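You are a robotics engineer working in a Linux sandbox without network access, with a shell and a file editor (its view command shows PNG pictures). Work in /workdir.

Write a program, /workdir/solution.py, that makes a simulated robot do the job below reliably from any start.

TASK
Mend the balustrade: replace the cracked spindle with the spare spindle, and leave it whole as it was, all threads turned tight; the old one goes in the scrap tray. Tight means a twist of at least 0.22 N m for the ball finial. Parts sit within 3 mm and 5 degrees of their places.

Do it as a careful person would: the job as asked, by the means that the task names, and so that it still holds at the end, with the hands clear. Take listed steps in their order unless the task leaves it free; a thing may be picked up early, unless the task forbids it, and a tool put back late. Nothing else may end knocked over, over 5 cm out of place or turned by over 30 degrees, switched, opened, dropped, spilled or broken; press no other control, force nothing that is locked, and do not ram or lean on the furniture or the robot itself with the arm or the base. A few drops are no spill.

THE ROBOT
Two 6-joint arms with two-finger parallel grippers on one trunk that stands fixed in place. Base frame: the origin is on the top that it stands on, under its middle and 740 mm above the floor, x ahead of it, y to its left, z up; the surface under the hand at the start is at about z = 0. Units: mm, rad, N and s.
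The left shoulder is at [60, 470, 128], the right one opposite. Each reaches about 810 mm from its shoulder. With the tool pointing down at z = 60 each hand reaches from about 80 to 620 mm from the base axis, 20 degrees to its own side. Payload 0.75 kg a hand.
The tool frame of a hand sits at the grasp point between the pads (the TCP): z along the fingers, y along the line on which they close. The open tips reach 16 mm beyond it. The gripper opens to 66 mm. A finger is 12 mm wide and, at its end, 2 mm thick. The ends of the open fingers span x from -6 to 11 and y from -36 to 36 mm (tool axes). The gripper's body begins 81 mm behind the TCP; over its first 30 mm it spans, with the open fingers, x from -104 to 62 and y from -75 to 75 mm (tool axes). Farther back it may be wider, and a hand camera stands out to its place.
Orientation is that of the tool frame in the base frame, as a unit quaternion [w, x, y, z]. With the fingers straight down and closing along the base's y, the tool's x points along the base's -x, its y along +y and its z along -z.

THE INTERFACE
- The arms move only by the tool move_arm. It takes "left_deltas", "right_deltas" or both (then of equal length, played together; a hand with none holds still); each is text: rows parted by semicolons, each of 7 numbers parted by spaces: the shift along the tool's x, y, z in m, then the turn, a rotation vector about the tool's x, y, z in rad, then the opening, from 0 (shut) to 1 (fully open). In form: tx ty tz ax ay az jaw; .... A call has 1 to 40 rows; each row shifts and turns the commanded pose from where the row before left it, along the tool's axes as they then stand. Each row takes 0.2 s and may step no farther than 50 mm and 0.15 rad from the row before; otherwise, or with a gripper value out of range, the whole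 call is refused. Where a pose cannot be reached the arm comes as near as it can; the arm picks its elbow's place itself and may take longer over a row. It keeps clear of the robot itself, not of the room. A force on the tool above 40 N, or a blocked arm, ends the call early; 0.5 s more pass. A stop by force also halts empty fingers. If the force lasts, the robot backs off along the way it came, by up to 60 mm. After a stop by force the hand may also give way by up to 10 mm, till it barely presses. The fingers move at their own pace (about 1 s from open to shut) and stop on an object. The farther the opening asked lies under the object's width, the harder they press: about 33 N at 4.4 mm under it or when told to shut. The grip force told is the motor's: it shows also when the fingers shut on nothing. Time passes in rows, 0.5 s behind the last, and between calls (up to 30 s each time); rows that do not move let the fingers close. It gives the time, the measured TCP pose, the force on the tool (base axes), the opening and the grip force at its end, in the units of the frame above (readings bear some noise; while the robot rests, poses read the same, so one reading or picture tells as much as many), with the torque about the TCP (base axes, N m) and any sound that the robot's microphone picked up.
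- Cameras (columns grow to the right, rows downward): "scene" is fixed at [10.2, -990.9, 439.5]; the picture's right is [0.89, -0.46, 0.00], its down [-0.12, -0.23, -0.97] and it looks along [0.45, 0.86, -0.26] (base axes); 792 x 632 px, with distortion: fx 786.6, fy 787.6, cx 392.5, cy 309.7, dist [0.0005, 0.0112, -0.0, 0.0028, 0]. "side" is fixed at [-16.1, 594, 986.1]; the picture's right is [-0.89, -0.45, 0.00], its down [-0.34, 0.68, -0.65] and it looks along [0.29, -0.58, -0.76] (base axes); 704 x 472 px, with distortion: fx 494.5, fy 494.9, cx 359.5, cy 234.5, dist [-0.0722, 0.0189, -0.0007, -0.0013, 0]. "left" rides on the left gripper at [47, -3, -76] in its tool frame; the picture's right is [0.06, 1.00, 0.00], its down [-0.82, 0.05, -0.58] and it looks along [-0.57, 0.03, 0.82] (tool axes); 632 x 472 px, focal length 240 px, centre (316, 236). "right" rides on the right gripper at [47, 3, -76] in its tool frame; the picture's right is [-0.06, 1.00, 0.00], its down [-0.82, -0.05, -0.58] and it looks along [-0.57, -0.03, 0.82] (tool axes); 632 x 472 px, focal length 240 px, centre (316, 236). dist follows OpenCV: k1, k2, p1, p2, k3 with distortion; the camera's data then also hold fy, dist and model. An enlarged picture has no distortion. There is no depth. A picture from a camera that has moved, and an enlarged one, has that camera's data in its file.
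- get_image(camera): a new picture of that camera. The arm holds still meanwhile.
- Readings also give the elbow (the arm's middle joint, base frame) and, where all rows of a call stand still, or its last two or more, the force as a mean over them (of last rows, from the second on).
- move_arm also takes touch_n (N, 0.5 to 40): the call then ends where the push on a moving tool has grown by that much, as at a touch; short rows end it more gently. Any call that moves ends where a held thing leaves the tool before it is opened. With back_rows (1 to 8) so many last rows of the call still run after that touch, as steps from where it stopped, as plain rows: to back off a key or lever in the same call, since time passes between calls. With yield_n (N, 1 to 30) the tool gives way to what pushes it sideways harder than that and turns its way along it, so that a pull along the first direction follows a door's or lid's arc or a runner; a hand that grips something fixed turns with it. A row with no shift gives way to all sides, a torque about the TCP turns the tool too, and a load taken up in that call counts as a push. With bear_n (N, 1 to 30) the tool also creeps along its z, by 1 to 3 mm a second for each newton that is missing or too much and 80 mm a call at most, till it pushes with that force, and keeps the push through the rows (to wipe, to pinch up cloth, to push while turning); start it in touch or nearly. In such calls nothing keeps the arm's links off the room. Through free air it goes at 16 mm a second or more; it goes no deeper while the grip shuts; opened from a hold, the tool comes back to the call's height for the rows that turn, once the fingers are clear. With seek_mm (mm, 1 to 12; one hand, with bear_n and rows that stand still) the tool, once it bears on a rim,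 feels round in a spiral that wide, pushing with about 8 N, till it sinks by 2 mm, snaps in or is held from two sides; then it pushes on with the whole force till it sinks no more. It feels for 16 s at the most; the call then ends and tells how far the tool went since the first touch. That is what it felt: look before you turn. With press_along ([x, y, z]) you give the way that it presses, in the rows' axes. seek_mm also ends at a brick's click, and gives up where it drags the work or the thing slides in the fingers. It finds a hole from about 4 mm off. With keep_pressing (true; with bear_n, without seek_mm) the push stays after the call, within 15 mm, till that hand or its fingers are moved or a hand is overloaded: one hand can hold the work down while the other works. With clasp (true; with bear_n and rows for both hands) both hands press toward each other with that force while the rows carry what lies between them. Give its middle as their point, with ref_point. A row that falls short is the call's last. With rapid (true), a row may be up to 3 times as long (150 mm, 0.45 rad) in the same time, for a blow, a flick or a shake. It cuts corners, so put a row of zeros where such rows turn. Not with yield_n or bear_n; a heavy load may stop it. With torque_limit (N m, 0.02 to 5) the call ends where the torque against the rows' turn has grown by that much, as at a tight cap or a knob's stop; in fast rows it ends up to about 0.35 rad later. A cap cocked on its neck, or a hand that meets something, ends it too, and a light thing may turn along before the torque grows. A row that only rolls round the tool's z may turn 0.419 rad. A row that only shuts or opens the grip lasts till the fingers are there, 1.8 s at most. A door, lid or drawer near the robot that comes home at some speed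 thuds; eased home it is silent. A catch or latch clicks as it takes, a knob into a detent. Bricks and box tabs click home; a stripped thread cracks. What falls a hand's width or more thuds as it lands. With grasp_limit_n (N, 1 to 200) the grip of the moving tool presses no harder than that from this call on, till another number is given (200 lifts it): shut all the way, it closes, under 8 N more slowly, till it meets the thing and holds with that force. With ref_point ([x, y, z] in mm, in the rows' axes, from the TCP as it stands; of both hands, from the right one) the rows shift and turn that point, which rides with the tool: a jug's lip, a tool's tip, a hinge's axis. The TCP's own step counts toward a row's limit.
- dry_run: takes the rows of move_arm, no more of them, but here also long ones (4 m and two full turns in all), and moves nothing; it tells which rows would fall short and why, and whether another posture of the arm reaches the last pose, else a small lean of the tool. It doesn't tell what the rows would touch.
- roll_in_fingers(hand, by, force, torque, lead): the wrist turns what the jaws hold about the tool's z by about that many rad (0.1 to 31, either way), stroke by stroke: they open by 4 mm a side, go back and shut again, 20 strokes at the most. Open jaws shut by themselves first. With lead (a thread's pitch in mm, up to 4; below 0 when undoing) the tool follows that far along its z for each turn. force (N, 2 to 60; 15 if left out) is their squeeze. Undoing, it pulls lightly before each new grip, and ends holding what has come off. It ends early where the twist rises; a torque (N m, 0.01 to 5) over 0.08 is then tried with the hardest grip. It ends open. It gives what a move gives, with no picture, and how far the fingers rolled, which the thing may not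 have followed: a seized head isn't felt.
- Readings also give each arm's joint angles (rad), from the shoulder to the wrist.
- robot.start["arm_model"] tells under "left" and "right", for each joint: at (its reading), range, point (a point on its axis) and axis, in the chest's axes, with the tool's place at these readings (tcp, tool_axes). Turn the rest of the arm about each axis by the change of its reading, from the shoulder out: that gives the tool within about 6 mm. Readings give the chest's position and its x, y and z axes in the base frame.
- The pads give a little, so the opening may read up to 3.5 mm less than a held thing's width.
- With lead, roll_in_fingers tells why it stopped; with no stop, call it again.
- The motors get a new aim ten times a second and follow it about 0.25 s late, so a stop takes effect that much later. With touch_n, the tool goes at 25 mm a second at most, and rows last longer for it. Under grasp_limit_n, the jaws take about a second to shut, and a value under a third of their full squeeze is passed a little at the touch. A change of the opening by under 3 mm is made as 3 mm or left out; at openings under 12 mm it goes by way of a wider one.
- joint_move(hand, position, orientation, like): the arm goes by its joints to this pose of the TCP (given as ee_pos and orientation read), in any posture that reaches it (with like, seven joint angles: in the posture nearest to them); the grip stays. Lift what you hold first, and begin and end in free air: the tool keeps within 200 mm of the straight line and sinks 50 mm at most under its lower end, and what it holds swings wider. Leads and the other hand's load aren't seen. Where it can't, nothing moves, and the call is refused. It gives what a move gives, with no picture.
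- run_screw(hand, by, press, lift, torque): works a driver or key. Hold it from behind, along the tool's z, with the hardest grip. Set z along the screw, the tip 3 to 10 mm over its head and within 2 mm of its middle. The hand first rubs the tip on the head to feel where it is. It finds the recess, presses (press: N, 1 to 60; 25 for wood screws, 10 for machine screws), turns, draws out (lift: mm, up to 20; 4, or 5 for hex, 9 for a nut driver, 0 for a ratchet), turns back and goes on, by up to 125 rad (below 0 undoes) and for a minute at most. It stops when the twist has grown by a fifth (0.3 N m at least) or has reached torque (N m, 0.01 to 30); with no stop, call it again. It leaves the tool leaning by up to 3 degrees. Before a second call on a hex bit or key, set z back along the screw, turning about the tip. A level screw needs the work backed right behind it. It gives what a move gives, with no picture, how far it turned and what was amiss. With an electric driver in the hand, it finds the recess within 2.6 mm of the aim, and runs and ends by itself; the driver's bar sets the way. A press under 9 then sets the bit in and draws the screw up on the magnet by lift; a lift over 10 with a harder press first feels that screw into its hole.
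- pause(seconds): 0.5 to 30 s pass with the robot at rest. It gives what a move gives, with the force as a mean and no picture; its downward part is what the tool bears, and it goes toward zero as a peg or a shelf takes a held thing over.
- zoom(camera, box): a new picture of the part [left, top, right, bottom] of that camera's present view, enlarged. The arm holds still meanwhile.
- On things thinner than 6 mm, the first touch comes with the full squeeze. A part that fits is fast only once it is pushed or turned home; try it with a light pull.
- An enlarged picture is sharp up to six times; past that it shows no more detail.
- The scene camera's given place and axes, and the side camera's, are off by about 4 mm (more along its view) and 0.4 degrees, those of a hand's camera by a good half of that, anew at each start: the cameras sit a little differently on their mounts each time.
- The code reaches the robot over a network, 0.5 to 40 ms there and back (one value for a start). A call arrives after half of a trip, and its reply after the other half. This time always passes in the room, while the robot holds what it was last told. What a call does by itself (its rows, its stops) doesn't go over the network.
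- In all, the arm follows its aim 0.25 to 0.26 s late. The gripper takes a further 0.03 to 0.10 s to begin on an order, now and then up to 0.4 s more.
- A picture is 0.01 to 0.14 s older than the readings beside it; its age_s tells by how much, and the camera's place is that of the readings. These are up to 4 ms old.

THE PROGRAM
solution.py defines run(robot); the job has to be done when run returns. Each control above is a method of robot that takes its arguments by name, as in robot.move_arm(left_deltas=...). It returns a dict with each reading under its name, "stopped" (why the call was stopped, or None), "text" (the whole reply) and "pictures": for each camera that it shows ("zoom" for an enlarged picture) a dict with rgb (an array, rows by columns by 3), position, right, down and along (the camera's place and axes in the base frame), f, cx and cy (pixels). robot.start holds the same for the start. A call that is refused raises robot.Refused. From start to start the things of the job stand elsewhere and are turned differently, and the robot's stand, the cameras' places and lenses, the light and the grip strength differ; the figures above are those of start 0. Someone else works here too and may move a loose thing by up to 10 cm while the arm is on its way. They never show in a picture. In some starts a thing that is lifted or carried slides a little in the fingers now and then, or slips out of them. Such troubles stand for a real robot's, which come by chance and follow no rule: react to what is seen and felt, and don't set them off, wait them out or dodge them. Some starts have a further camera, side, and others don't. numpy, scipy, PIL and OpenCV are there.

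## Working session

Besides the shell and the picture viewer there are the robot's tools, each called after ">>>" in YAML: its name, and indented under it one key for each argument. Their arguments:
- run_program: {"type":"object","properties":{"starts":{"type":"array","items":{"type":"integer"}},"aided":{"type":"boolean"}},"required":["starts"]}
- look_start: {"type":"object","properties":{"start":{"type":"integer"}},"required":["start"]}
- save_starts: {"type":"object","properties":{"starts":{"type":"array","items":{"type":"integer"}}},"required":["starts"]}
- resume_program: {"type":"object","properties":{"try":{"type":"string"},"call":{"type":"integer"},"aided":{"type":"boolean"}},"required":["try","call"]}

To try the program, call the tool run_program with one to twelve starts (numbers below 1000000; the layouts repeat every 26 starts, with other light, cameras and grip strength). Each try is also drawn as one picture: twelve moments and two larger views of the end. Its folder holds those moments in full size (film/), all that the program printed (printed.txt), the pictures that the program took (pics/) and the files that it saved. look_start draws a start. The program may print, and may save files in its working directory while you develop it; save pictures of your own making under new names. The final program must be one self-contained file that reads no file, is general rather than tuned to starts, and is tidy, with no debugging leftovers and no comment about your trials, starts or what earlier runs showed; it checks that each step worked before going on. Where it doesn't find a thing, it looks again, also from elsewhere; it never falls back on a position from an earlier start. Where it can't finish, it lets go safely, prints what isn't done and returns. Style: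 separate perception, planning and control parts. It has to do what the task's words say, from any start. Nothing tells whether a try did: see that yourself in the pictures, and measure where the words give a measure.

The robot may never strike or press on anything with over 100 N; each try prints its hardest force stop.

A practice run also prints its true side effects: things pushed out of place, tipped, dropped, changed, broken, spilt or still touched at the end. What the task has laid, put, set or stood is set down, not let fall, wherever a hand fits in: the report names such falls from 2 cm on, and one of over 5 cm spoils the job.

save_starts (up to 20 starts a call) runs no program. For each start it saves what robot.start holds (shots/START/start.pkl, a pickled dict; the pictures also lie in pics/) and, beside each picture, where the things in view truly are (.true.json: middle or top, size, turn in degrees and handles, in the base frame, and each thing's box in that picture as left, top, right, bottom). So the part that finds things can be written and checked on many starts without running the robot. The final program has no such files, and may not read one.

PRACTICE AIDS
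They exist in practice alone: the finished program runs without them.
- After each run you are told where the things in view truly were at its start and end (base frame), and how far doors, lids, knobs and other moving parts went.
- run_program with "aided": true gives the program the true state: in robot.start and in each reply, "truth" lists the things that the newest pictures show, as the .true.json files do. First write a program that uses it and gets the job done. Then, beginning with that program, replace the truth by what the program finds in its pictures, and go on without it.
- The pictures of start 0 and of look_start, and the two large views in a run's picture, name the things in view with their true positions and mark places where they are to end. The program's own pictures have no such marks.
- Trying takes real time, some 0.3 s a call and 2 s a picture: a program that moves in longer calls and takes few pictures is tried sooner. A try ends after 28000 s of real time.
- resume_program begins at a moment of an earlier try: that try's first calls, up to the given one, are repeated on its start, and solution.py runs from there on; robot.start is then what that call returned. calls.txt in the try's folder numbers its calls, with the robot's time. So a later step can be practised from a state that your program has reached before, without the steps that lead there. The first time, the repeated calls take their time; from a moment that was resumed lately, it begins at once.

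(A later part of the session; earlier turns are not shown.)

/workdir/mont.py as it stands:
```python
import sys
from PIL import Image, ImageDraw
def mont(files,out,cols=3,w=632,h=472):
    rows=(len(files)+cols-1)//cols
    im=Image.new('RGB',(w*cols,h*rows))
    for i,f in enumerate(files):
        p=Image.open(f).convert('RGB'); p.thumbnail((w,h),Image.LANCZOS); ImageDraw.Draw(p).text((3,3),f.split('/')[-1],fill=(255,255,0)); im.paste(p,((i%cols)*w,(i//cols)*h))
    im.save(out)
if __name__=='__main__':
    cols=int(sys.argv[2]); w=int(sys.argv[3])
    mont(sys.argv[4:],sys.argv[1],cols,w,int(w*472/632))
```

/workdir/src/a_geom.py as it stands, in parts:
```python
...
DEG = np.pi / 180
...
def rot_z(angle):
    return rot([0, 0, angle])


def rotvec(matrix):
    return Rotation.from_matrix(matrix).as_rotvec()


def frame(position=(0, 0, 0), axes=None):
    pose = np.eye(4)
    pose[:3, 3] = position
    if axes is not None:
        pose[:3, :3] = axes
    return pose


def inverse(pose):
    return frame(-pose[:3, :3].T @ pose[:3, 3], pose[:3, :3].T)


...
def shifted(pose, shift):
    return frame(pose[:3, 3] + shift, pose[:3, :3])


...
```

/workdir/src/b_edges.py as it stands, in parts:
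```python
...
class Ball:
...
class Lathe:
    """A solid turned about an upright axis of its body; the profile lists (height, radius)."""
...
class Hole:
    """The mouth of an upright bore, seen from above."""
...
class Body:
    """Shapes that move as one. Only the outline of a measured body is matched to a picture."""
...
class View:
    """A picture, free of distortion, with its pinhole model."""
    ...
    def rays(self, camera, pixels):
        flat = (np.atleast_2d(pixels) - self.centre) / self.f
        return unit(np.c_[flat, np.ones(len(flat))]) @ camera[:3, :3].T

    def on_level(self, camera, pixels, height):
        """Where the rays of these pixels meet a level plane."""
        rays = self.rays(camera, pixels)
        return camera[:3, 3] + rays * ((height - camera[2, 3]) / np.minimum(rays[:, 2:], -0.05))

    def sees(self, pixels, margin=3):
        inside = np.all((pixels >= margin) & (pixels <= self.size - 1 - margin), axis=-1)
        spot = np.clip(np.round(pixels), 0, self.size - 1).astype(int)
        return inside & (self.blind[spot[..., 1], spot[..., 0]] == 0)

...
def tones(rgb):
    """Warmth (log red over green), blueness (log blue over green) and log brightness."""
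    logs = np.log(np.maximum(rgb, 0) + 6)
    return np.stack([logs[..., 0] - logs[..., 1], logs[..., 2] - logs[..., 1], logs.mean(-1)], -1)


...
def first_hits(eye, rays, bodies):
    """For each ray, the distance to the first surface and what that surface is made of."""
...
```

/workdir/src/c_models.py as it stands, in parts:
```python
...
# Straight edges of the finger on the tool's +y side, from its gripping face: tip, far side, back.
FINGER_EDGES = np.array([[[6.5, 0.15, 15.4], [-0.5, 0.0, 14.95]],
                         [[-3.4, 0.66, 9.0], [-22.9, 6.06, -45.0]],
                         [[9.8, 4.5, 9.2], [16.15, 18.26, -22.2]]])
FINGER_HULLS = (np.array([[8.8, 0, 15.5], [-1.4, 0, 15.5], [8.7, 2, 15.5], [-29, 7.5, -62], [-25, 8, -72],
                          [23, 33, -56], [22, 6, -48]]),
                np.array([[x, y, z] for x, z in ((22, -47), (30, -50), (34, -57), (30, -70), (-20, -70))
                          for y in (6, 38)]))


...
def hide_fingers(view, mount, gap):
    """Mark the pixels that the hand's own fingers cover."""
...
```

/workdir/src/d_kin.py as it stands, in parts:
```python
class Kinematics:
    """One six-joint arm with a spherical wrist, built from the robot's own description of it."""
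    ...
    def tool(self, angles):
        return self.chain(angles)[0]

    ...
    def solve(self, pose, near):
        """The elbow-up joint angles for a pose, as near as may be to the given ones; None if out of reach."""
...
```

View /workdir/start0/pics/000_scene.png

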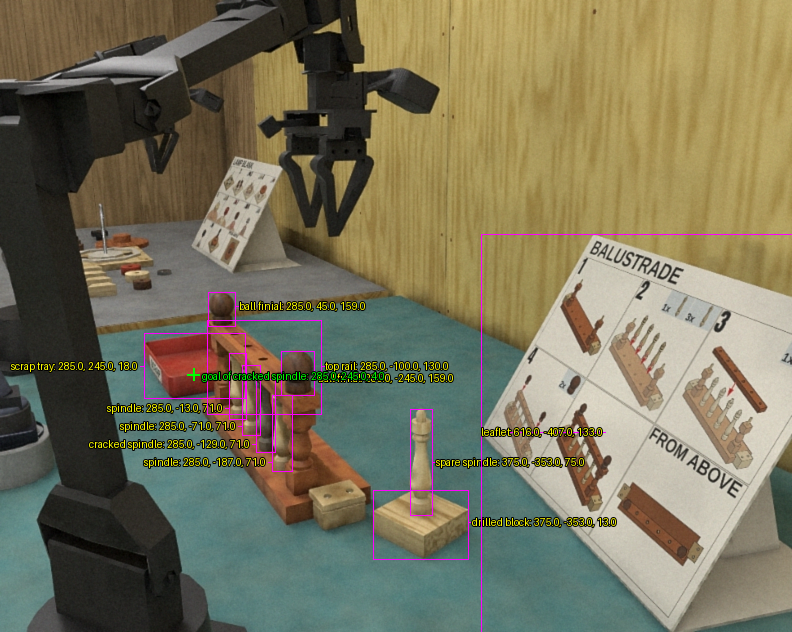

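View /workdir/start0/pics/000_side.png

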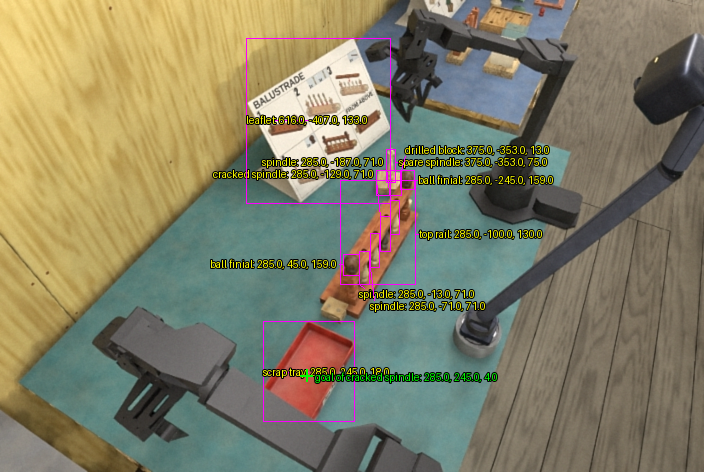

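```bash
cd /workdir && cat t8.py; cat summ.py; python3 - <<'E'
import json,glob,pickle
for s in range(26):
    T={}
    for f in glob.glob(f'shots/{s}/pics/*.true.json'):
        j=json.load(open(f))
        j=j if isinstance(j,list) else j.get('things',j)
        for t in j: T[t['name']]=t
    g=lambda n:(T[n]['centre'][:2],T[n].get('yaw')) if n in T else None
    st=pickle.load(open(f'shots/{s}/start.pkl','rb'))
    print(s,g('top rail'),g('drilled block'),g('leaflet'),g('scrap tray'),[round(v) for v in st['left_ee_pos']],[round(v) for v in st['right_ee_pos']],list(st['pictures']))
E
```

```text
from dev import *
np.set_printoptions(precision=1)
for s in (1,3,9,12):
    log,ml,st=pickle.load(open(f'runs/005_start{s}/log.pkl','rb'))
    for h in('right','left'):
        K=Kinematics(st['arm_model'][h],frame([0,0,128]))
        L=[m for m in ml if m[0]==h and m[3] is not None]
        A=[];b=[]
        for p,(hh,q,e1,e2) in zip(L,L[1:]):
            if abs(e2[0])>0.03: continue
            T1=K.tool(q); T0=K.tool(p[1]); qb=K.solve(nudged(T1,0.08*difference(T0,T1)),q); d=np.clip((q-qb)/0.002,-1,1)
            J=K.jacobian(q); G=np.eye(6); G[:3,3:]=-np.cross(np.eye(3),T1[:3,3]-[300,0,300]).T*-1; G=np.linalg.solve(J,G)
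            A+=[np.c_[G,-np.diag(d)],np.c_[G,np.zeros((6,6))]]; b+=[e1,e2]
        A=np.vstack(A);b=np.concatenate(b); x=np.linalg.lstsq(A,b,rcond=None)[0]; r=(b-A@x).reshape(-1,2,6)*1000
        print(s,h,x[:3],x[3:6]*57,'w',x[6:]*1000,'res',r[:,0].std(0),r[:,1].std(0))
import pickle, json, glob, numpy as np
for s in range(40):
    d=pickle.load(open(f'shots/{s}/start.pkl','rb'))
    T=json.load(open(f'shots/{s}/pics/000_scene.true.json'))['things']
    D={t['name']:t for t in T}
    g=lambda n:(D[n].get('centre')[:2],D[n]['yaw']) if n in D else None
    print(s, len(d['pictures']),'L',np.round(d['left_ee_pos']),'R',np.round(d['right_ee_pos']),'rail',g('top rail'),'cr',g('cracked spindle')[0][1]-g('top rail')[0][1],'spare',g('drilled block'),'tray',g('scrap tray'),'leaf',g('leaflet'), set(D)-{'spindle','spare spindle','top rail','ball finial','cracked spindle','gallery scrap','drilled block','scrap tray','leaflet'}, d['arm_model']['right']['point'][1])
0 ([285.0, -100.0], -90.0) ([375.0, -353.0], -71.0) ([616.0, -407.0], -102.0) ([285.0, 245.0], -90.0) [300, 470, 324] [301, -291, 330] ['scene', 'right', 'left', 'side']
1 ([235.0, -100.0], -90.0) ([266.0, -418.0], -51.0) ([599.0, -423.0], -94.0) ([235.0, 245.0], -90.0) [300, 469, 325] [308, -284, 330] ['scene', 'right', 'left', 'side']
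2 ([285.0, -100.0], -90.0) ([321.0, -404.0], -120.0) ([527.0, -413.0], -87.0) ([285.0, 245.0], -90.0) [300, 469, 325] [274, -224, 330] ['scene', 'right', 'left', 'side']
3 ([285.0, 0.0], -90.0) ([348.0, -303.0], -123.0) None ([285.0, 345.0], -90.0) [269, 107, 329] [264, -117, 329] ['scene', 'right', 'left', 'side']
4 ([285.0, -50.0], -90.0) ([374.0, -324.0], -103.0) None ([285.0, 295.0], -90.0) [300, 470, 324] [255, -135, 329] ['scene', 'right', 'left', 'side']
5 ([235.0, -100.0], -90.0) ([252.0, -414.0], -121.0) ([526.0, -368.0], -71.0) ([235.0, 245.0], -90.0) [300, 469, 326] [324, -406, 332] ['scene', 'right', 'left', 'side']
6 ([235.0, -50.0], -90.0) ([319.0, -319.0], -86.0) ([551.0, -441.0], -75.0) ([235.0, 295.0], -90.0) [301, 470, 348] [297, -192, 353] ['scene', 'right', 'left', 'side']
7 ([285.0, -100.0], -90.0) ([285.0, -386.0], -116.0) ([531.0, -394.0], -83.0) ([285.0, 245.0], -90.0) [300, 470, 324] [299, -293, 330] ['scene', 'right', 'left', 'side']
8 ([235.0, -100.0], -90.0) ([309.0, -367.0], -96.0) ([481.0, -431.0], -90.0) ([235.0, 245.0], -90.0) [300, 469, 325] [352, -423, 330] ['scene', 'right', 'left', 'side']
9 ([285.0, -50.0], -90.0) ([339.0, -344.0], -87.0) None ([285.0, 295.0], -90.0) [300, 469, 325] [276, -222, 330] ['scene', 'right', 'left', 'side']
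10 ([285.0, -50.0], -90.0) ([231.0, -372.0], -64.0) None ([285.0, 295.0], -90.0) [300, 470, 324] [285, -210, 330] ['scene', 'right', 'left', 'side']
11 ([285.0, -50.0], -90.0) ([148.0, -244.0], -64.0) ([593.0, -407.0], -79.0) ([285.0, 295.0], -90.0) [274, 94, 328] [290, -202, 330] ['scene', 'right', 'left', 'side']
12 ([285.0, -50.0], -90.0) ([278.0, -359.0], -57.0) None ([285.0, 295.0], -90.0) [300, 471, 325] [293, -198, 330] ['scene', 'right', 'left', 'side']
13 ([135.0, -100.0], -90.0) ([9.0, -256.0], -102.0) ([392.0, -386.0], -106.0) ([135.0, 245.0], -90.0) [300, 470, 325] [280, -349, 331] ['scene', 'right', 'left', 'side']
14 ([285.0, -50.0], -90.0) ([218.0, -281.0], -104.0) None ([285.0, 295.0], -90.0) [276, 88, 329] [304, -180, 329] ['scene', 'right', 'left', 'side']
15 ([235.0, -100.0], -90.0) ([308.0, -361.0], -80.0) ([588.0, -470.0], -82.0) ([235.0, 245.0], -90.0) [300, 469, 324] [301, -291, 330] ['scene', 'right', 'left', 'side']
16 ([135.0, -100.0], -90.0) None ([405.0, -336.0], -89.0) ([135.0, 245.0], -90.0) [301, 469, 356] [291, -302, 361] ['scene', 'right', 'left', 'side']
17 ([285.0, -50.0], -90.0) ([231.0, -323.0], -122.0) ([581.0, -441.0], -83.0) ([285.0, 295.0], -90.0) [300, 470, 324] [279, -218, 330] ['scene', 'right', 'left', 'side']
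18 ([285.0, -50.0], -90.0) ([249.0, -361.0], -75.0) ([629.0, -261.0], -110.0) ([285.0, 295.0], -90.0) [300, 471, 325] [294, -197, 329] ['scene', 'right', 'left', 'side']
19 ([285.0, -50.0], -90.0) ([189.0, -319.0], -111.0) ([529.0, -449.0], -82.0) ([285.0, 295.0], -90.0) [300, 471, 324] [308, -175, 329] ['scene', 'right', 'left', 'side']
20 ([285.0, -50.0], -90.0) ([383.0, -378.0], -123.0) None ([285.0, 295.0], -90.0) [300, 469, 324] [281, -215, 330] ['scene', 'right', 'left', 'side']
21 ([235.0, -100.0], -90.0) ([191.0, -375.0], -100.0) ([471.0, -421.0], -82.0) ([235.0, 245.0], -90.0) [300, 470, 325] [288, -304, 331] ['scene', 'right', 'left', 'side']
22 ([285.0, 0.0], -90.0) ([296.0, -326.0], -99.0) None ([285.0, 345.0], -90.0) [272, 100, 329] [266, -113, 329] ['scene', 'right', 'left', 'side']
23 ([285.0, -50.0], -90.0) ([269.0, -358.0], -125.0) ([521.0, -441.0], -99.0) ([285.0, 295.0], -90.0) [300, 470, 325] [299, -187, 330] ['scene', 'right', 'left', 'side']
24 ([235.0, 0.0], -90.0) ([356.0, -246.0], -113.0) None ([235.0, 345.0], -90.0) [259, 130, 329] [257, -134, 329] ['scene', 'right', 'left', 'side']
25 ([135.0, -100.0], -90.0) ([209.0, -430.0], -103.0) ([458.0, -339.0], -72.0) ([135.0, 245.0], -90.0) [301, 470, 360] [249, -337, 366] ['scene', 'right', 'left', 'side']
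```

```bash
cd /workdir && cat t7.py | head -50; python3 - <<'E'
import pickle
st=pickle.load(open('shots/0/start.pkl','rb'))
print({k:v for k,v in st.items() if k not in('pictures','truth','text','arm_model')})
print(st['arm_model']['right']['range'])
E
python3 mont.py pics/a.png 3 520 shots/13/pics/000_side.png shots/25/pics/000_side.png shots/11/pics/000_side.png shots/13/pics/000_right.png shots/25/pics/000_right.png shots/11/pics/000_left.png
```

```text
from dev import *
fits=pickle.load(open('fits.pkl','rb'))
d=pickle.load(open('shots/0/start.pkl','rb'))
K={h:Kinematics(d['arm_model'][h],frame([0,0,128])) for h in('left','right')}
U=np.array([1,1,1,57.3,57.3,57.3])
def grav(k,q):
    T,ax,pt=k.chain(q)
    ms=[(0.8,(pt[1]+pt[2])/2,1),(0.6,(pt[2]+pt[4])/2,2),(0.9,apply(T,[-5,0,-120]),5)]
    return np.array([sum(np.cross(p-pt[j],[0,0,-m*9.81e-3])@ax[j] for m,p,last in ms if last>=j) for j in range(6)])
G={}
for s,h,r,mt,T,B,sh in fits:
    if sh>0.6:
        P=rpose(r,h); q=K[h].solve(P,np.zeros(6)); G.setdefault((s,h),[]).append((q,K[h].jacobian(q),difference(T,P),grav(K[h],q),P))
W=1/spread(0.4,0.15)
for key,L in G.items():
    print(key,len(L))
    for name,F in (('off',lambda q,J,g,P:J),('off+grav',lambda q,J,g,P:np.c_[J,(J*g)[:,[1,2,4]]]),('off+tool+base',lambda q,J,g,P:np.c_[J,np.r_[P[:3,:3],np.zeros((3,3))]*100,np.r_[np.eye(3),np.zeros((3,3))]*100]),('all',lambda q,J,g,P:np.c_[J,(J*g)[:,[1,2,4]],np.r_[P[:3,:3],np.zeros((3,3))]*100,np.r_[np.eye(3),np.zeros((3,3))]*100])):
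        A=np.vstack([F(q,J,g,P)*W[:,None] for q,J,e,g,P in L]); b=np.concatenate([e*W for q,J,e,g,P in L])
        x=np.linalg.solve(A.T@A+np.eye(A.shape[1])/0.03**2,A.T@b); res=(b-A@x).reshape(-1,6)/W*U
        print('  ',name,np.round(x*1000),'rms',res.std(0))
np.set_printoptions(precision=1)
for key in [(12,'left'),(9,'right')]:
  for q,J,e,g,P in G[key]: print(q,e*U,'joint',np.linalg.solve(J,e)*1000,g)
{'stopped': None, 'time_s': 0.0, 'left_ee_pos': [300.3, 470.4, 323.9], 'left_orientation': [-0.009, 0.002, 1.0, 0.0], 'left_ft_force': [0.4, -0.1, 0.3], 'left_moment': [0.0, 0.0, -0.04], 'left_finger_gap': 66.0, 'left_finger_force': 0.1, 'left_joint angles': [-0.002, -0.333, 0.0, 1.588, 0.0, 1.902, -0.007], 'left_elbow': [17.7, 470.0, 431.0], 'right_ee_pos': [300.7, -291.1, 329.8], 'right_orientation': [-0.008, -0.001, 1.0, -0.006], 'right_ft_force': [0.6, 0.4, 0.9], 'right_moment': [0.01, -0.02, -0.01], 'right_finger_gap': 66.0, 'right_finger_force': 0.0, 'right_joint angles': [0.639, -0.131, 0.0, 1.374, 0.0, 1.918, 0.637], 'right_elbow': [75.9, -458.1, 433.0], 'chest position': [-0.1, -0.2, 128.0], 'chest axes': [[1.0, 0.0, 0.0], [0.0, 1.0, 0.0], [0.0, 0.0, 1.0]]}
[[-3.05433, 3.05433], [-1.81514, 1.22173], [0.0, 0.0], [0.03491, 3.10669], [-3.05433, 3.05433], [-1.8326, 2.19911], [-3.05433, 3.05433]]
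```

View /workdir/pics/a.png

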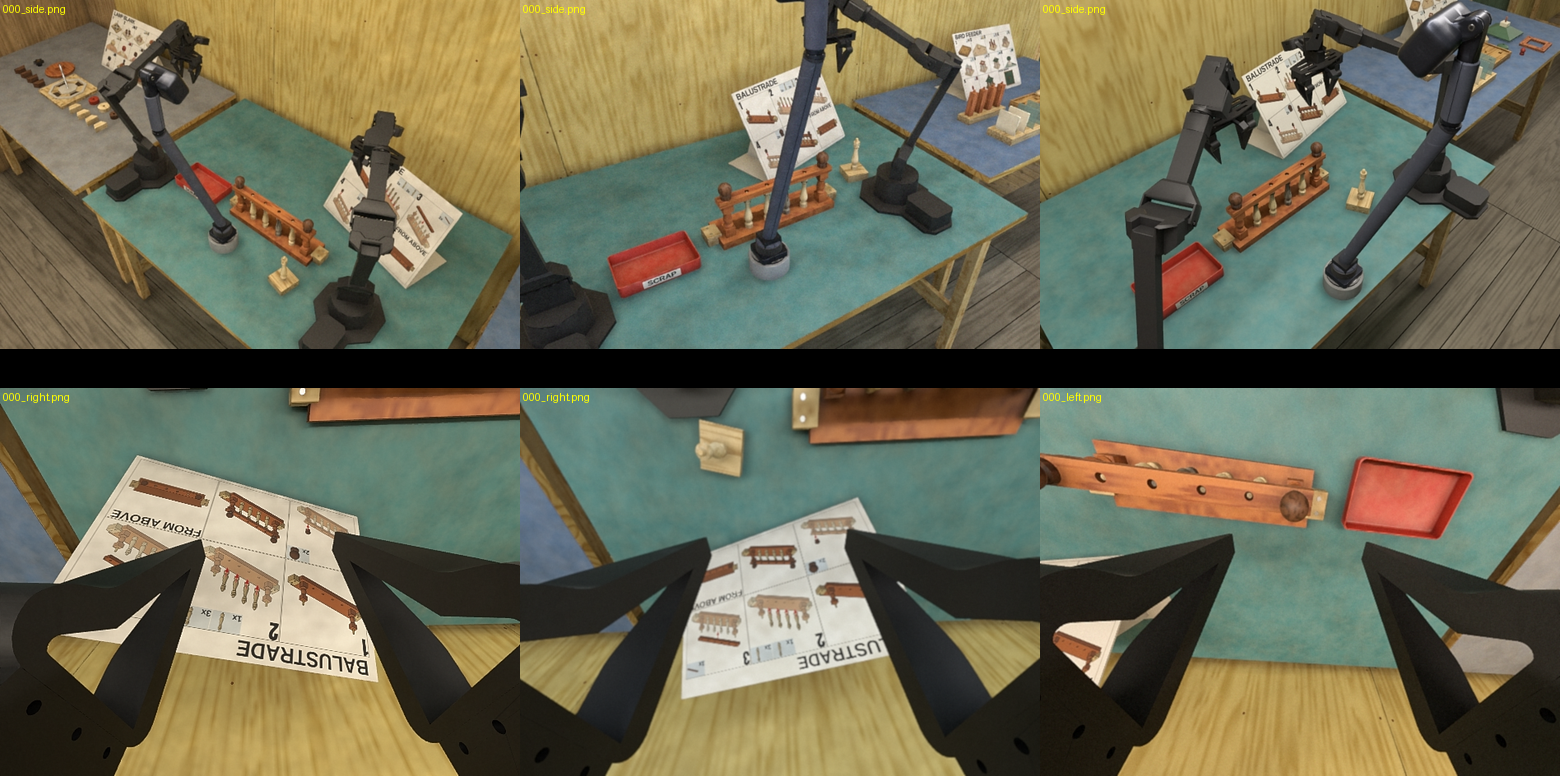

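```bash
cd /workdir && python3 - <<'E'
import re
s=open('src/c_models.py').read()
s=s.replace('''FINGER_EDGES = np.array([[[6.5, 0.15, 15.4], [-0.5, 0.0, 14.95]],
                         [[-3.4, 0.66, 9.0], [-22.9, 6.06, -45.0]],
                         [[9.8, 4.5, 9.2], [16.15, 18.26, -22.2]]])
FINGER_HULLS = (np.array([[8.8, 0, 15.5], [-1.4, 0, 15.5], [8.7, 2, 15.5], [-29, 7.5, -62], [-25, 8, -72],
                          [23, 33, -56], [22, 6, -48]]),
                np.array([[x, y, z] for x, z in ((22, -47), (30, -50), (34, -57), (30, -70), (-20, -70))
                          for y in (6, 38)]))
''','''FINGER_EDGES = np.array([[[5.8, 0.15, 16.4], [-1.2, 0.0, 15.95]],
                         [[-4.1, 0.66, 10.0], [-23.6, 6.06, -44.0]],
                         [[9.1, 4.5, 10.2], [15.45, 18.26, -21.2]]])
FINGER_HULLS = (np.array([[8.1, 0, 16.5], [-2.1, 0, 16.5], [8, 2, 16.5], [-29.7, 7.5, -61], [-25.7, 8, -71],
                          [22.3, 33, -55], [21.3, 6, -47]]),
                np.array([[x, y, z] for x, z in ((21.3, -46), (29.3, -49), (33.3, -56), (29.3, -69), (-20.7, -69))
                          for y in (6, 38)]))
''')
s+='''

# The work frame lies on the table under the middle of the rail, with y along the rail.
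BASE_TOP, POST_TOP, RAIL_THICKNESS, STUD_TOP = 22.0, 122.0, 16.0, 148.0
POSTS, SEATS = (-145.0, 145.0), (-87.0, -29.0, 29.0, 87.0)
BALL_HEIGHT, BALL_RADIUS = 26.3, 17.1
TENON, BLOCK_TOP, TRAY_FLOOR, TRAY_RIM = 13.0, 26.0, 4.0, 36.0
SPINDLE_PROFILE = [(-13, 5), (0, 5), (0, 10.5), (11, 10.5), (15, 6.5), (30, 11), (66, 6), (77, 6), (82, 9), (86, 6),
                   (88, 9.5), (99, 9.5), (99, 5), (108, 5), (111, 2.8)]

FRAME = [Box([20, 0, 11], [100, 350, 22], 'wood'),
         *(Box([24.8, y, 16.75], [48, 39, 33.5], 'pale') for y in (-184.8, 184.8)),
         *(Box([0, y, 72], [28, 28, 100], 'wood', False) for y in POSTS),
         *(Lathe([0, y, 0], [(POST_TOP, 4), (STUD_TOP, 4)], 'stud', False) for y in POSTS)]
RAIL = [Box([0, 0, 8], [32, 336, 16], 'wood'), *(Hole([0, y, 16], 5.55) for y in SEATS + POSTS)]
FINIAL = [Ball([0, 0, BALL_HEIGHT], BALL_RADIUS, 'dark'), Lathe([0, 0, 0], [(0, 13), (10, 13)], 'dark', False)]
BLOCK = [Box([0, 0, 13], [70, 70, 26], 'pale')]
TRAY = [Box([0, 0, 2], [120, 200, 4], 'red'),
        *(Box([x, 0, 18], [3, 200, 36], 'red') for x in (-58.5, 58.5)),
        *(Box([0, y, 18], [120, 3, 36], 'red') for y in (-98.5, 98.5))]


def spindle(stuff):
    return [Lathe([0, 0, 0], SPINDLE_PROFILE, stuff)]
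'''
open('src/c_models.py','w').write(s)
E
cat > t9.py <<'E'
from dev import *
M=pickle.load(open('mounts.pkl','rb'))
fits=pickle.load(open('fits.pkl','rb'))
def truth_bodies(tr,B):
    out=[Body(FRAME,B),Body(RAIL,shifted(B,[0,0,122]))]+[Body(FINIAL,shifted(B,[0,y,138])) for y in POSTS]+[Body(spindle('grey' if y==-29 else 'pale'),shifted(B,[0,y,22])) for y in SEATS]
    for t in tr:
        c=t['centre']
        if t['name']=='drilled block': out+=[Body(BLOCK,frame([*c[:2],0],rot_z(t['yaw']*DEG))),Body(spindle('pale'),frame([*c[:2],26]))]
        if t['name']=='scrap tray': out+=[Body(TRAY,frame([*c[:2],0]))]
    return out
if __name__=='__main__':
  for s in (1,3,9,12):
    log,_,st=pickle.load(open(f'runs/005_start{s}/log.pkl','rb'))
    for h in('right','left'):
        F=[f for f in fits if f[0]==s and f[1]==h]; L=[(r,p) for hh,r,p in log if hh==h]; L=[l for i,l in enumerate(L) if i not in(1,2,3)]
        acc={}
        for (_,_,r,mt,T,B,sh),(r2,p) in list(zip(F,L))[::2]:
            if sh<0.6: continue
            v=View(p); hide_fingers(v,mt,66); px=np.mgrid[0:632:3,0:472:3].reshape(2,-1).T.astype(float); cam=T@mt
            px=px[v.sees(px)]
            d,stf=first_hits(cam[:3,3],v.rays(cam,px),truth_bodies(st['truth'],B)); g=v.on_level(cam,px,0)
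            t=tones(cv2.GaussianBlur(v.rgb,(0,0),0.8)[px[:,1].astype(int),px[:,0].astype(int)])
            tb=(stf=='table')&(g[:,0]>100)&(g[:,0]<420)&(abs(g[:,1])<400); t0=np.median(t[tb],0)
            acc.setdefault('t0',[]).append(t0[None])
            for k in('wood','dark','pale','grey','red'): acc.setdefault(k,[]).append(t[stf==k]-t0)
            acc.setdefault('table',[]).append(t[tb]-t0)
        for k,a in acc.items():
            a=np.vstack(a)
            if len(a)>5 and (s in(1,12) or h=='right') : print(s,h,k,len(a),*[np.percentile(a[:,i],[10,50,90]) for i in range(3)])
E
python3 t9.py
```

```text
Traceback (most recent call last):
  File "/workdir/t9.py", line 21, in <module>
    d,stf=first_hits(cam[:3,3],v.rays(cam,px),truth_bodies(st['truth'],B)); g=v.on_level(cam,px,0)
                                              ~~~~~~~~~~~~^^^^^^^^^^^^^^^
  File "/workdir/t9.py", line 7, in truth_bodies
    c=t['centre']
      ~^^^^^^^^^^
KeyError: 'centre'
```

```bash
cd /workdir && sed -i "s/c=t\['centre'\]/c=t.get('centre')/" t9.py && python3 t9.py
```

```text
1 right t0 7 [-0.33 -0.32 -0.32] [-0.06 -0.05 -0.05] [4.78 4.8  4.86]
1 right wood 15364 [0.65 0.71 0.77] [-0.43 -0.34 -0.25] [-0.35 -0.05  0.11]
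1 right dark 2076 [0.54 0.61 0.68] [-0.37 -0.25 -0.14] [-1.05 -0.63 -0.33]
1 right pale 3107 [0.37 0.43 0.47] [-0.34 -0.28 -0.21] [-0.24  0.09  0.32]
1 right grey 59 [0.35 0.43 0.56] [-0.21 -0.13 -0.09] [-0.38 -0.21 -0.06]
1 right red 1205 [0.66 1.08 1.26] [-0.22 -0.18 -0.06] [-0.91 -0.5  -0.17]
1 right table 45584 [-0.04  0.    0.04] [-0.02  0.    0.02] [-0.12  0.    0.09]
1 left wood 9528 [0.65 0.71 0.78] [-0.43 -0.34 -0.24] [-0.54 -0.08  0.09]
1 left dark 1269 [0.54 0.6  0.66] [-0.39 -0.23 -0.14] [-0.93 -0.61 -0.38]
1 left pale 1395 [0.39 0.46 0.51] [-0.36 -0.31 -0.2 ] [-0.31 -0.02  0.2 ]
1 left grey 116 [0.35 0.4  0.58] [-0.29 -0.13 -0.09] [-0.83 -0.46 -0.24]
1 left red 4161 [0.8  0.97 1.45] [-0.26 -0.11 -0.06] [-0.91 -0.2  -0.02]
1 left table 32529 [-0.04  0.    0.04] [-0.03  0.    0.02] [-0.12  0.    0.15]
3 right t0 6 [-0.31 -0.3  -0.3 ] [-0.07 -0.07 -0.07] [4.85 4.9  5.01]
3 right wood 12910 [0.66 0.72 0.78] [-0.43 -0.34 -0.25] [-0.42 -0.14  0.03]
3 right dark 1482 [0.52 0.59 0.65] [-0.35 -0.24 -0.14] [-0.88 -0.63 -0.39]
3 right pale 3748 [0.36 0.43 0.48] [-0.35 -0.28 -0.2 ] [-0.25  0.09  0.28]
3 right grey 102 [0.35 0.41 0.59] [-0.27 -0.13 -0.09] [-0.78 -0.41 -0.13]
3 right red 883 [0.76 1.09 1.3 ] [-0.24 -0.17 -0.08] [-0.86 -0.31 -0.13]
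3 right table 37967 [-0.04  0.    0.04] [-0.03  0.    0.02] [-0.21  0.    0.06]
9 right t0 7 [-0.33 -0.33 -0.32] [-0.05 -0.04 -0.04] [4.72 4.79 4.83]
9 right wood 16060 [0.69 0.74 0.8 ] [-0.44 -0.36 -0.27] [-0.31 -0.09  0.05]
9 right dark 2058 [0.56 0.63 0.71] [-0.41 -0.29 -0.16] [-1.07 -0.63 -0.35]
9 right pale 2840 [0.4  0.45 0.49] [-0.36 -0.3  -0.23] [-0.12  0.12  0.29]
9 right grey 68 [0.38 0.47 0.58] [-0.24 -0.16 -0.13] [-0.29 -0.18 -0.06]
9 right red 1207 [0.54 1.12 1.3 ] [-0.24 -0.19 -0.05] [-0.87 -0.53 -0.19]
9 right table 46210 [-0.04  0.    0.04] [-0.02  0.    0.02] [-0.17  0.    0.05]
12 right t0 7 [-0.34 -0.34 -0.33] [-0.05 -0.05 -0.05] [4.79 4.83 4.87]
12 right wood 16414 [0.66 0.71 0.77] [-0.42 -0.33 -0.24] [-0.35 -0.06  0.1 ]
12 right dark 1813 [0.53 0.6  0.66] [-0.36 -0.24 -0.14] [-0.99 -0.62 -0.34]
12 right pale 3517 [0.38 0.43 0.47] [-0.33 -0.27 -0.21] [-0.17  0.14  0.35]
12 right grey 39 [0.38 0.44 0.59] [-0.43 -0.13 -0.08] [-0.75 -0.14 -0.01]
12 right red 557 [0.2  1.12 1.25] [-0.21 -0.15 -0.01] [-0.92 -0.64 -0.22]
12 right table 45025 [-0.04  0.    0.04] [-0.02  0.    0.02] [-0.16  0.    0.08]
12 left t0 6 [-0.31 -0.31 -0.3 ] [-0.05 -0.04 -0.04] [4.77 4.81 4.85]
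12 left wood 13485 [0.66 0.71 0.77] [-0.43 -0.34 -0.24] [-0.39 -0.05  0.11]
12 left dark 1343 [0.54 0.61 0.67] [-0.39 -0.25 -0.15] [-0.9  -0.53 -0.26]
12 left pale 817 [0.39 0.45 0.49] [-0.34 -0.29 -0.19] [-0.07  0.09  0.24]
12 left grey 23 [0.37 0.44 0.56] [-0.2  -0.14 -0.09] [-0.59 -0.26  0.01]
12 left red 7008 [0.8  0.94 1.43] [-0.27 -0.11 -0.07] [-0.9  -0.13 -0.  ]
12 left table 38367 [-0.04  0.    0.04] [-0.03  0.    0.02] [-0.18  0.    0.08]
```

```bash
cd /workdir && cat src/a_geom.py src/d_kin.py > solution.py && cat >> solution.py <<'E'
import pickle
def rpose(r,h):
    q=r[h+'_orientation']; return frame(r[h+'_ee_pos'],Rotation.from_quat([q[1],q[2],q[3],q[0]]).as_matrix())
def row(A,B,jaw=1):
    d=inverse(A)@B; return ' '.join('%.7f'%v for v in [*d[:3,3]/1000,*rotvec(d[:3,:3]),jaw])
def run(robot):
    r=robot.start; log={}
    K={h:Kinematics(r['arm_model'][h],frame([0,0,128])) for h in('left','right')}
    q0={h:K[h].solve(rpose(r,h),np.zeros(6)) for h in K}; prev=0
    for a in list(range(1,9))+list(range(7,-9,-1))+list(range(-7,9)):
        a*=0.003
        r=robot.move_arm(**{h+'_deltas':row(K[h].tool(q0[h]+prev),K[h].tool(q0[h]+a)) for h in K}); prev=a
        for h in K: log.setdefault(h,[]).append(np.r_[a,K[h].solve(rpose(r,h),q0[h])-q0[h],r[h+'_ft_force'],r[h+'_moment']])
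    pickle.dump(log,open('log.pkl','wb'))
E
```

```text
(no output)
```

>>> run_program:
  starts: [2,6]

```text
start 2: the program ran to its end; ended at 29 s after 40 calls; force stops 0; side effects: none; picture: runs/006_start2/film.png
truly, at the start (base frame, mm): spindle middle [285.0, -13.0, 71.0], turned -90.0 degrees; spindle middle [285.0, -71.0, 71.0], turned -90.0 degrees; spare spindle middle [321.0, -404.0, 75.0], turned -120.0 degrees; spindle middle [285.0, -187.0, 71.0], turned -90.0 degrees; top rail middle [285.0, -100.0, 130.0], turned -90.0 degrees; ball finial middle [285.0, 45.0, 159.0], turned -90.0 degrees; ball finial middle [285.0, -245.0, 159.0], turned -90.0 degrees; cracked spindle middle [285.0, -129.0, 71.0], turned -90.0 degrees; gallery scrap top [285.0, 245.0, 4.0], turned -90.0 degrees; drilled block middle [321.0, -404.0, 13.0], turned -120.0 degrees; scrap tray middle [285.0, 245.0, 18.0], turned -90.0 degrees; leaflet middle [527.0, -413.0, 133.0], turned -87.0 degrees
truly, at the end (base frame, mm): spindle middle [285.0, -13.0, 71.0], turned -90.0 degrees; spindle middle [285.0, -71.0, 71.0], turned -90.0 degrees; spare spindle middle [321.0, -404.0, 75.0], turned -120.0 degrees; spindle middle [285.0, -187.0, 71.0], turned -90.0 degrees; top rail middle [285.0, -100.0, 130.0], turned -90.0 degrees; ball finial middle [285.0, 45.0, 159.0], turned -90.0 degrees; ball finial middle [285.0, -245.0, 159.0], turned -90.0 degrees; cracked spindle middle [285.0, -129.0, 71.0], turned -90.0 degrees; gallery scrap top [285.0, 245.0, 4.0], turned -90.0 degrees; drilled block middle [321.0, -404.0, 13.0], turned -120.0 degrees; scrap tray middle [285.0, 245.0, 18.0], turned -90.0 degrees; leaflet middle [527.0, -413.0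, 133.0], turned -87.0 degrees

start 6: the program ran to its end; ended at 30 s after 40 calls; force stops 0; side effects: none; picture: runs/006_start6/film.png
truly, at the start (base frame, mm): spindle middle [235.0, 37.0, 71.0], turned -90.0 degrees; spindle middle [235.0, -21.0, 71.0], turned -90.0 degrees; spare spindle middle [319.0, -319.0, 75.0], turned -86.0 degrees; spindle middle [235.0, -137.0, 71.0], turned -90.0 degrees; top rail middle [235.0, -50.0, 130.0], turned -90.0 degrees; ball finial middle [235.0, 95.0, 159.0], turned -90.0 degrees; ball finial middle [235.0, -195.0, 159.0], turned -90.0 degrees; cracked spindle middle [235.0, -79.0, 71.0], turned -90.0 degrees; gallery scrap top [235.0, 295.0, 4.0], turned -90.0 degrees; drilled block middle [319.0, -319.0, 13.0], turned -86.0 degrees; scrap tray middle [235.0, 295.0, 18.0], turned -90.0 degrees; leaflet middle [551.0, -441.0, 133.0], turned -75.0 degrees
truly, at the end (base frame, mm): spindle middle [235.0, 37.0, 71.0], turned -90.0 degrees; spindle middle [235.0, -21.0, 71.0], turned -90.0 degrees; spare spindle middle [319.0, -319.0, 75.0], turned -86.0 degrees; spindle middle [235.0, -137.0, 71.0], turned -90.0 degrees; top rail middle [235.0, -50.0, 130.0], turned -90.0 degrees; ball finial middle [235.0, 95.0, 159.0], turned -90.0 degrees; ball finial middle [235.0, -195.0, 159.0], turned -90.0 degrees; cracked spindle middle [235.0, -79.0, 71.0], turned -90.0 degrees; gallery scrap top [235.0, 295.0, 4.0], turned -90.0 degrees; drilled block middle [319.0, -319.0, 13.0], turned -86.0 degrees; scrap tray middle [235.0, 295.0, 18.0], turned -90.0 degrees; leaflet middle [551.0, -441.0, 133.0], turned -75.0 degrees
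```

```bash
cd /workdir && python3 - <<'E'
import pickle,numpy as np,cv2
W=250;H=250
im=np.full((H*4,W*6,3),255,'u1')
for i,(s,h) in enumerate([(2,'left'),(2,'right'),(6,'left'),(6,'right')]):
    L=np.array(pickle.load(open(f'runs/006_start{s}/log.pkl','rb'))[h])*1000
    for j in range(6):
        o=np.array([W*j+W/2,H*i+H/2])
        for g in(-20,-10,0,10,20):
            cv2.line(im,(int(o[0]-120),int(o[1]-g*4.5)),(int(o[0]+120),int(o[1]-g*4.5)),(220,220,220)); cv2.line(im,(int(o[0]+g*4.5),int(o[1]-120)),(int(o[0]+g*4.5),int(o[1]+120)),(220,220,220))
        P=(o+np.c_[L[:,0],-L[:,1+j]]*4.5).astype(np.int32); cv2.polylines(im,[P],False,(200,0,0),1,cv2.LINE_AA)
        for p in P: cv2.circle(im,tuple(p),2,(0,0,200),-1)
    print(np.round(L[[3,7,15,23,31,39],7:]/1000,2).tolist())
cv2.imwrite('pics/a.png',im)
E
```

```text
[[0.7, 0.3, 0.5, 0.04, -0.05, 0.02], [0.3, 0.7, 0.8, 0.02, -0.04, 0.0], [-0.6, 0.3, -1.9, 0.02, 0.0, 0.02], [0.4, 0.0, -1.6, -0.03, 0.06, 0.02], [-0.1, 0.4, 1.0, -0.02, -0.04, 0.03], [0.1, 0.3, 1.0, 0.02, -0.04, -0.02]]
[[0.7, 0.2, -0.5, 0.04, 0.03, 0.01], [-0.1, 0.2, 0.2, 0.03, 0.01, 0.01], [0.0, -0.3, -0.4, 0.04, 0.01, -0.03], [-0.6, -0.3, -1.1, -0.03, -0.03, -0.04], [-0.5, -0.3, 0.1, 0.01, -0.03, 0.03], [0.0, -0.3, 0.9, 0.0, -0.01, 0.02]]
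[[0.9, -0.3, 0.9, -0.01, -0.05, 0.0], [0.4, -0.3, 0.4, 0.02, -0.01, -0.05], [0.3, -0.6, -0.9, -0.04, 0.07, -0.03], [0.5, 0.4, -0.7, 0.03, 0.0, 0.04], [1.4, -0.7, 0.5, 0.03, 0.01, -0.03], [-0.2, 0.7, 1.5, 0.01, -0.07, -0.05]]
[[0.0, 0.5, 1.4, -0.02, 0.01, 0.06], [0.0, 0.9, 0.7, -0.01, 0.04, 0.02], [-0.7, 0.2, -1.2, 0.02, -0.01, -0.04], [0.1, -0.5, -1.4, 0.01, 0.03, -0.01], [0.4, -0.7, 0.2, 0.0, -0.01, 0.02], [1.0, 0.5, 2.0, -0.01, 0.0, 0.02]]
```

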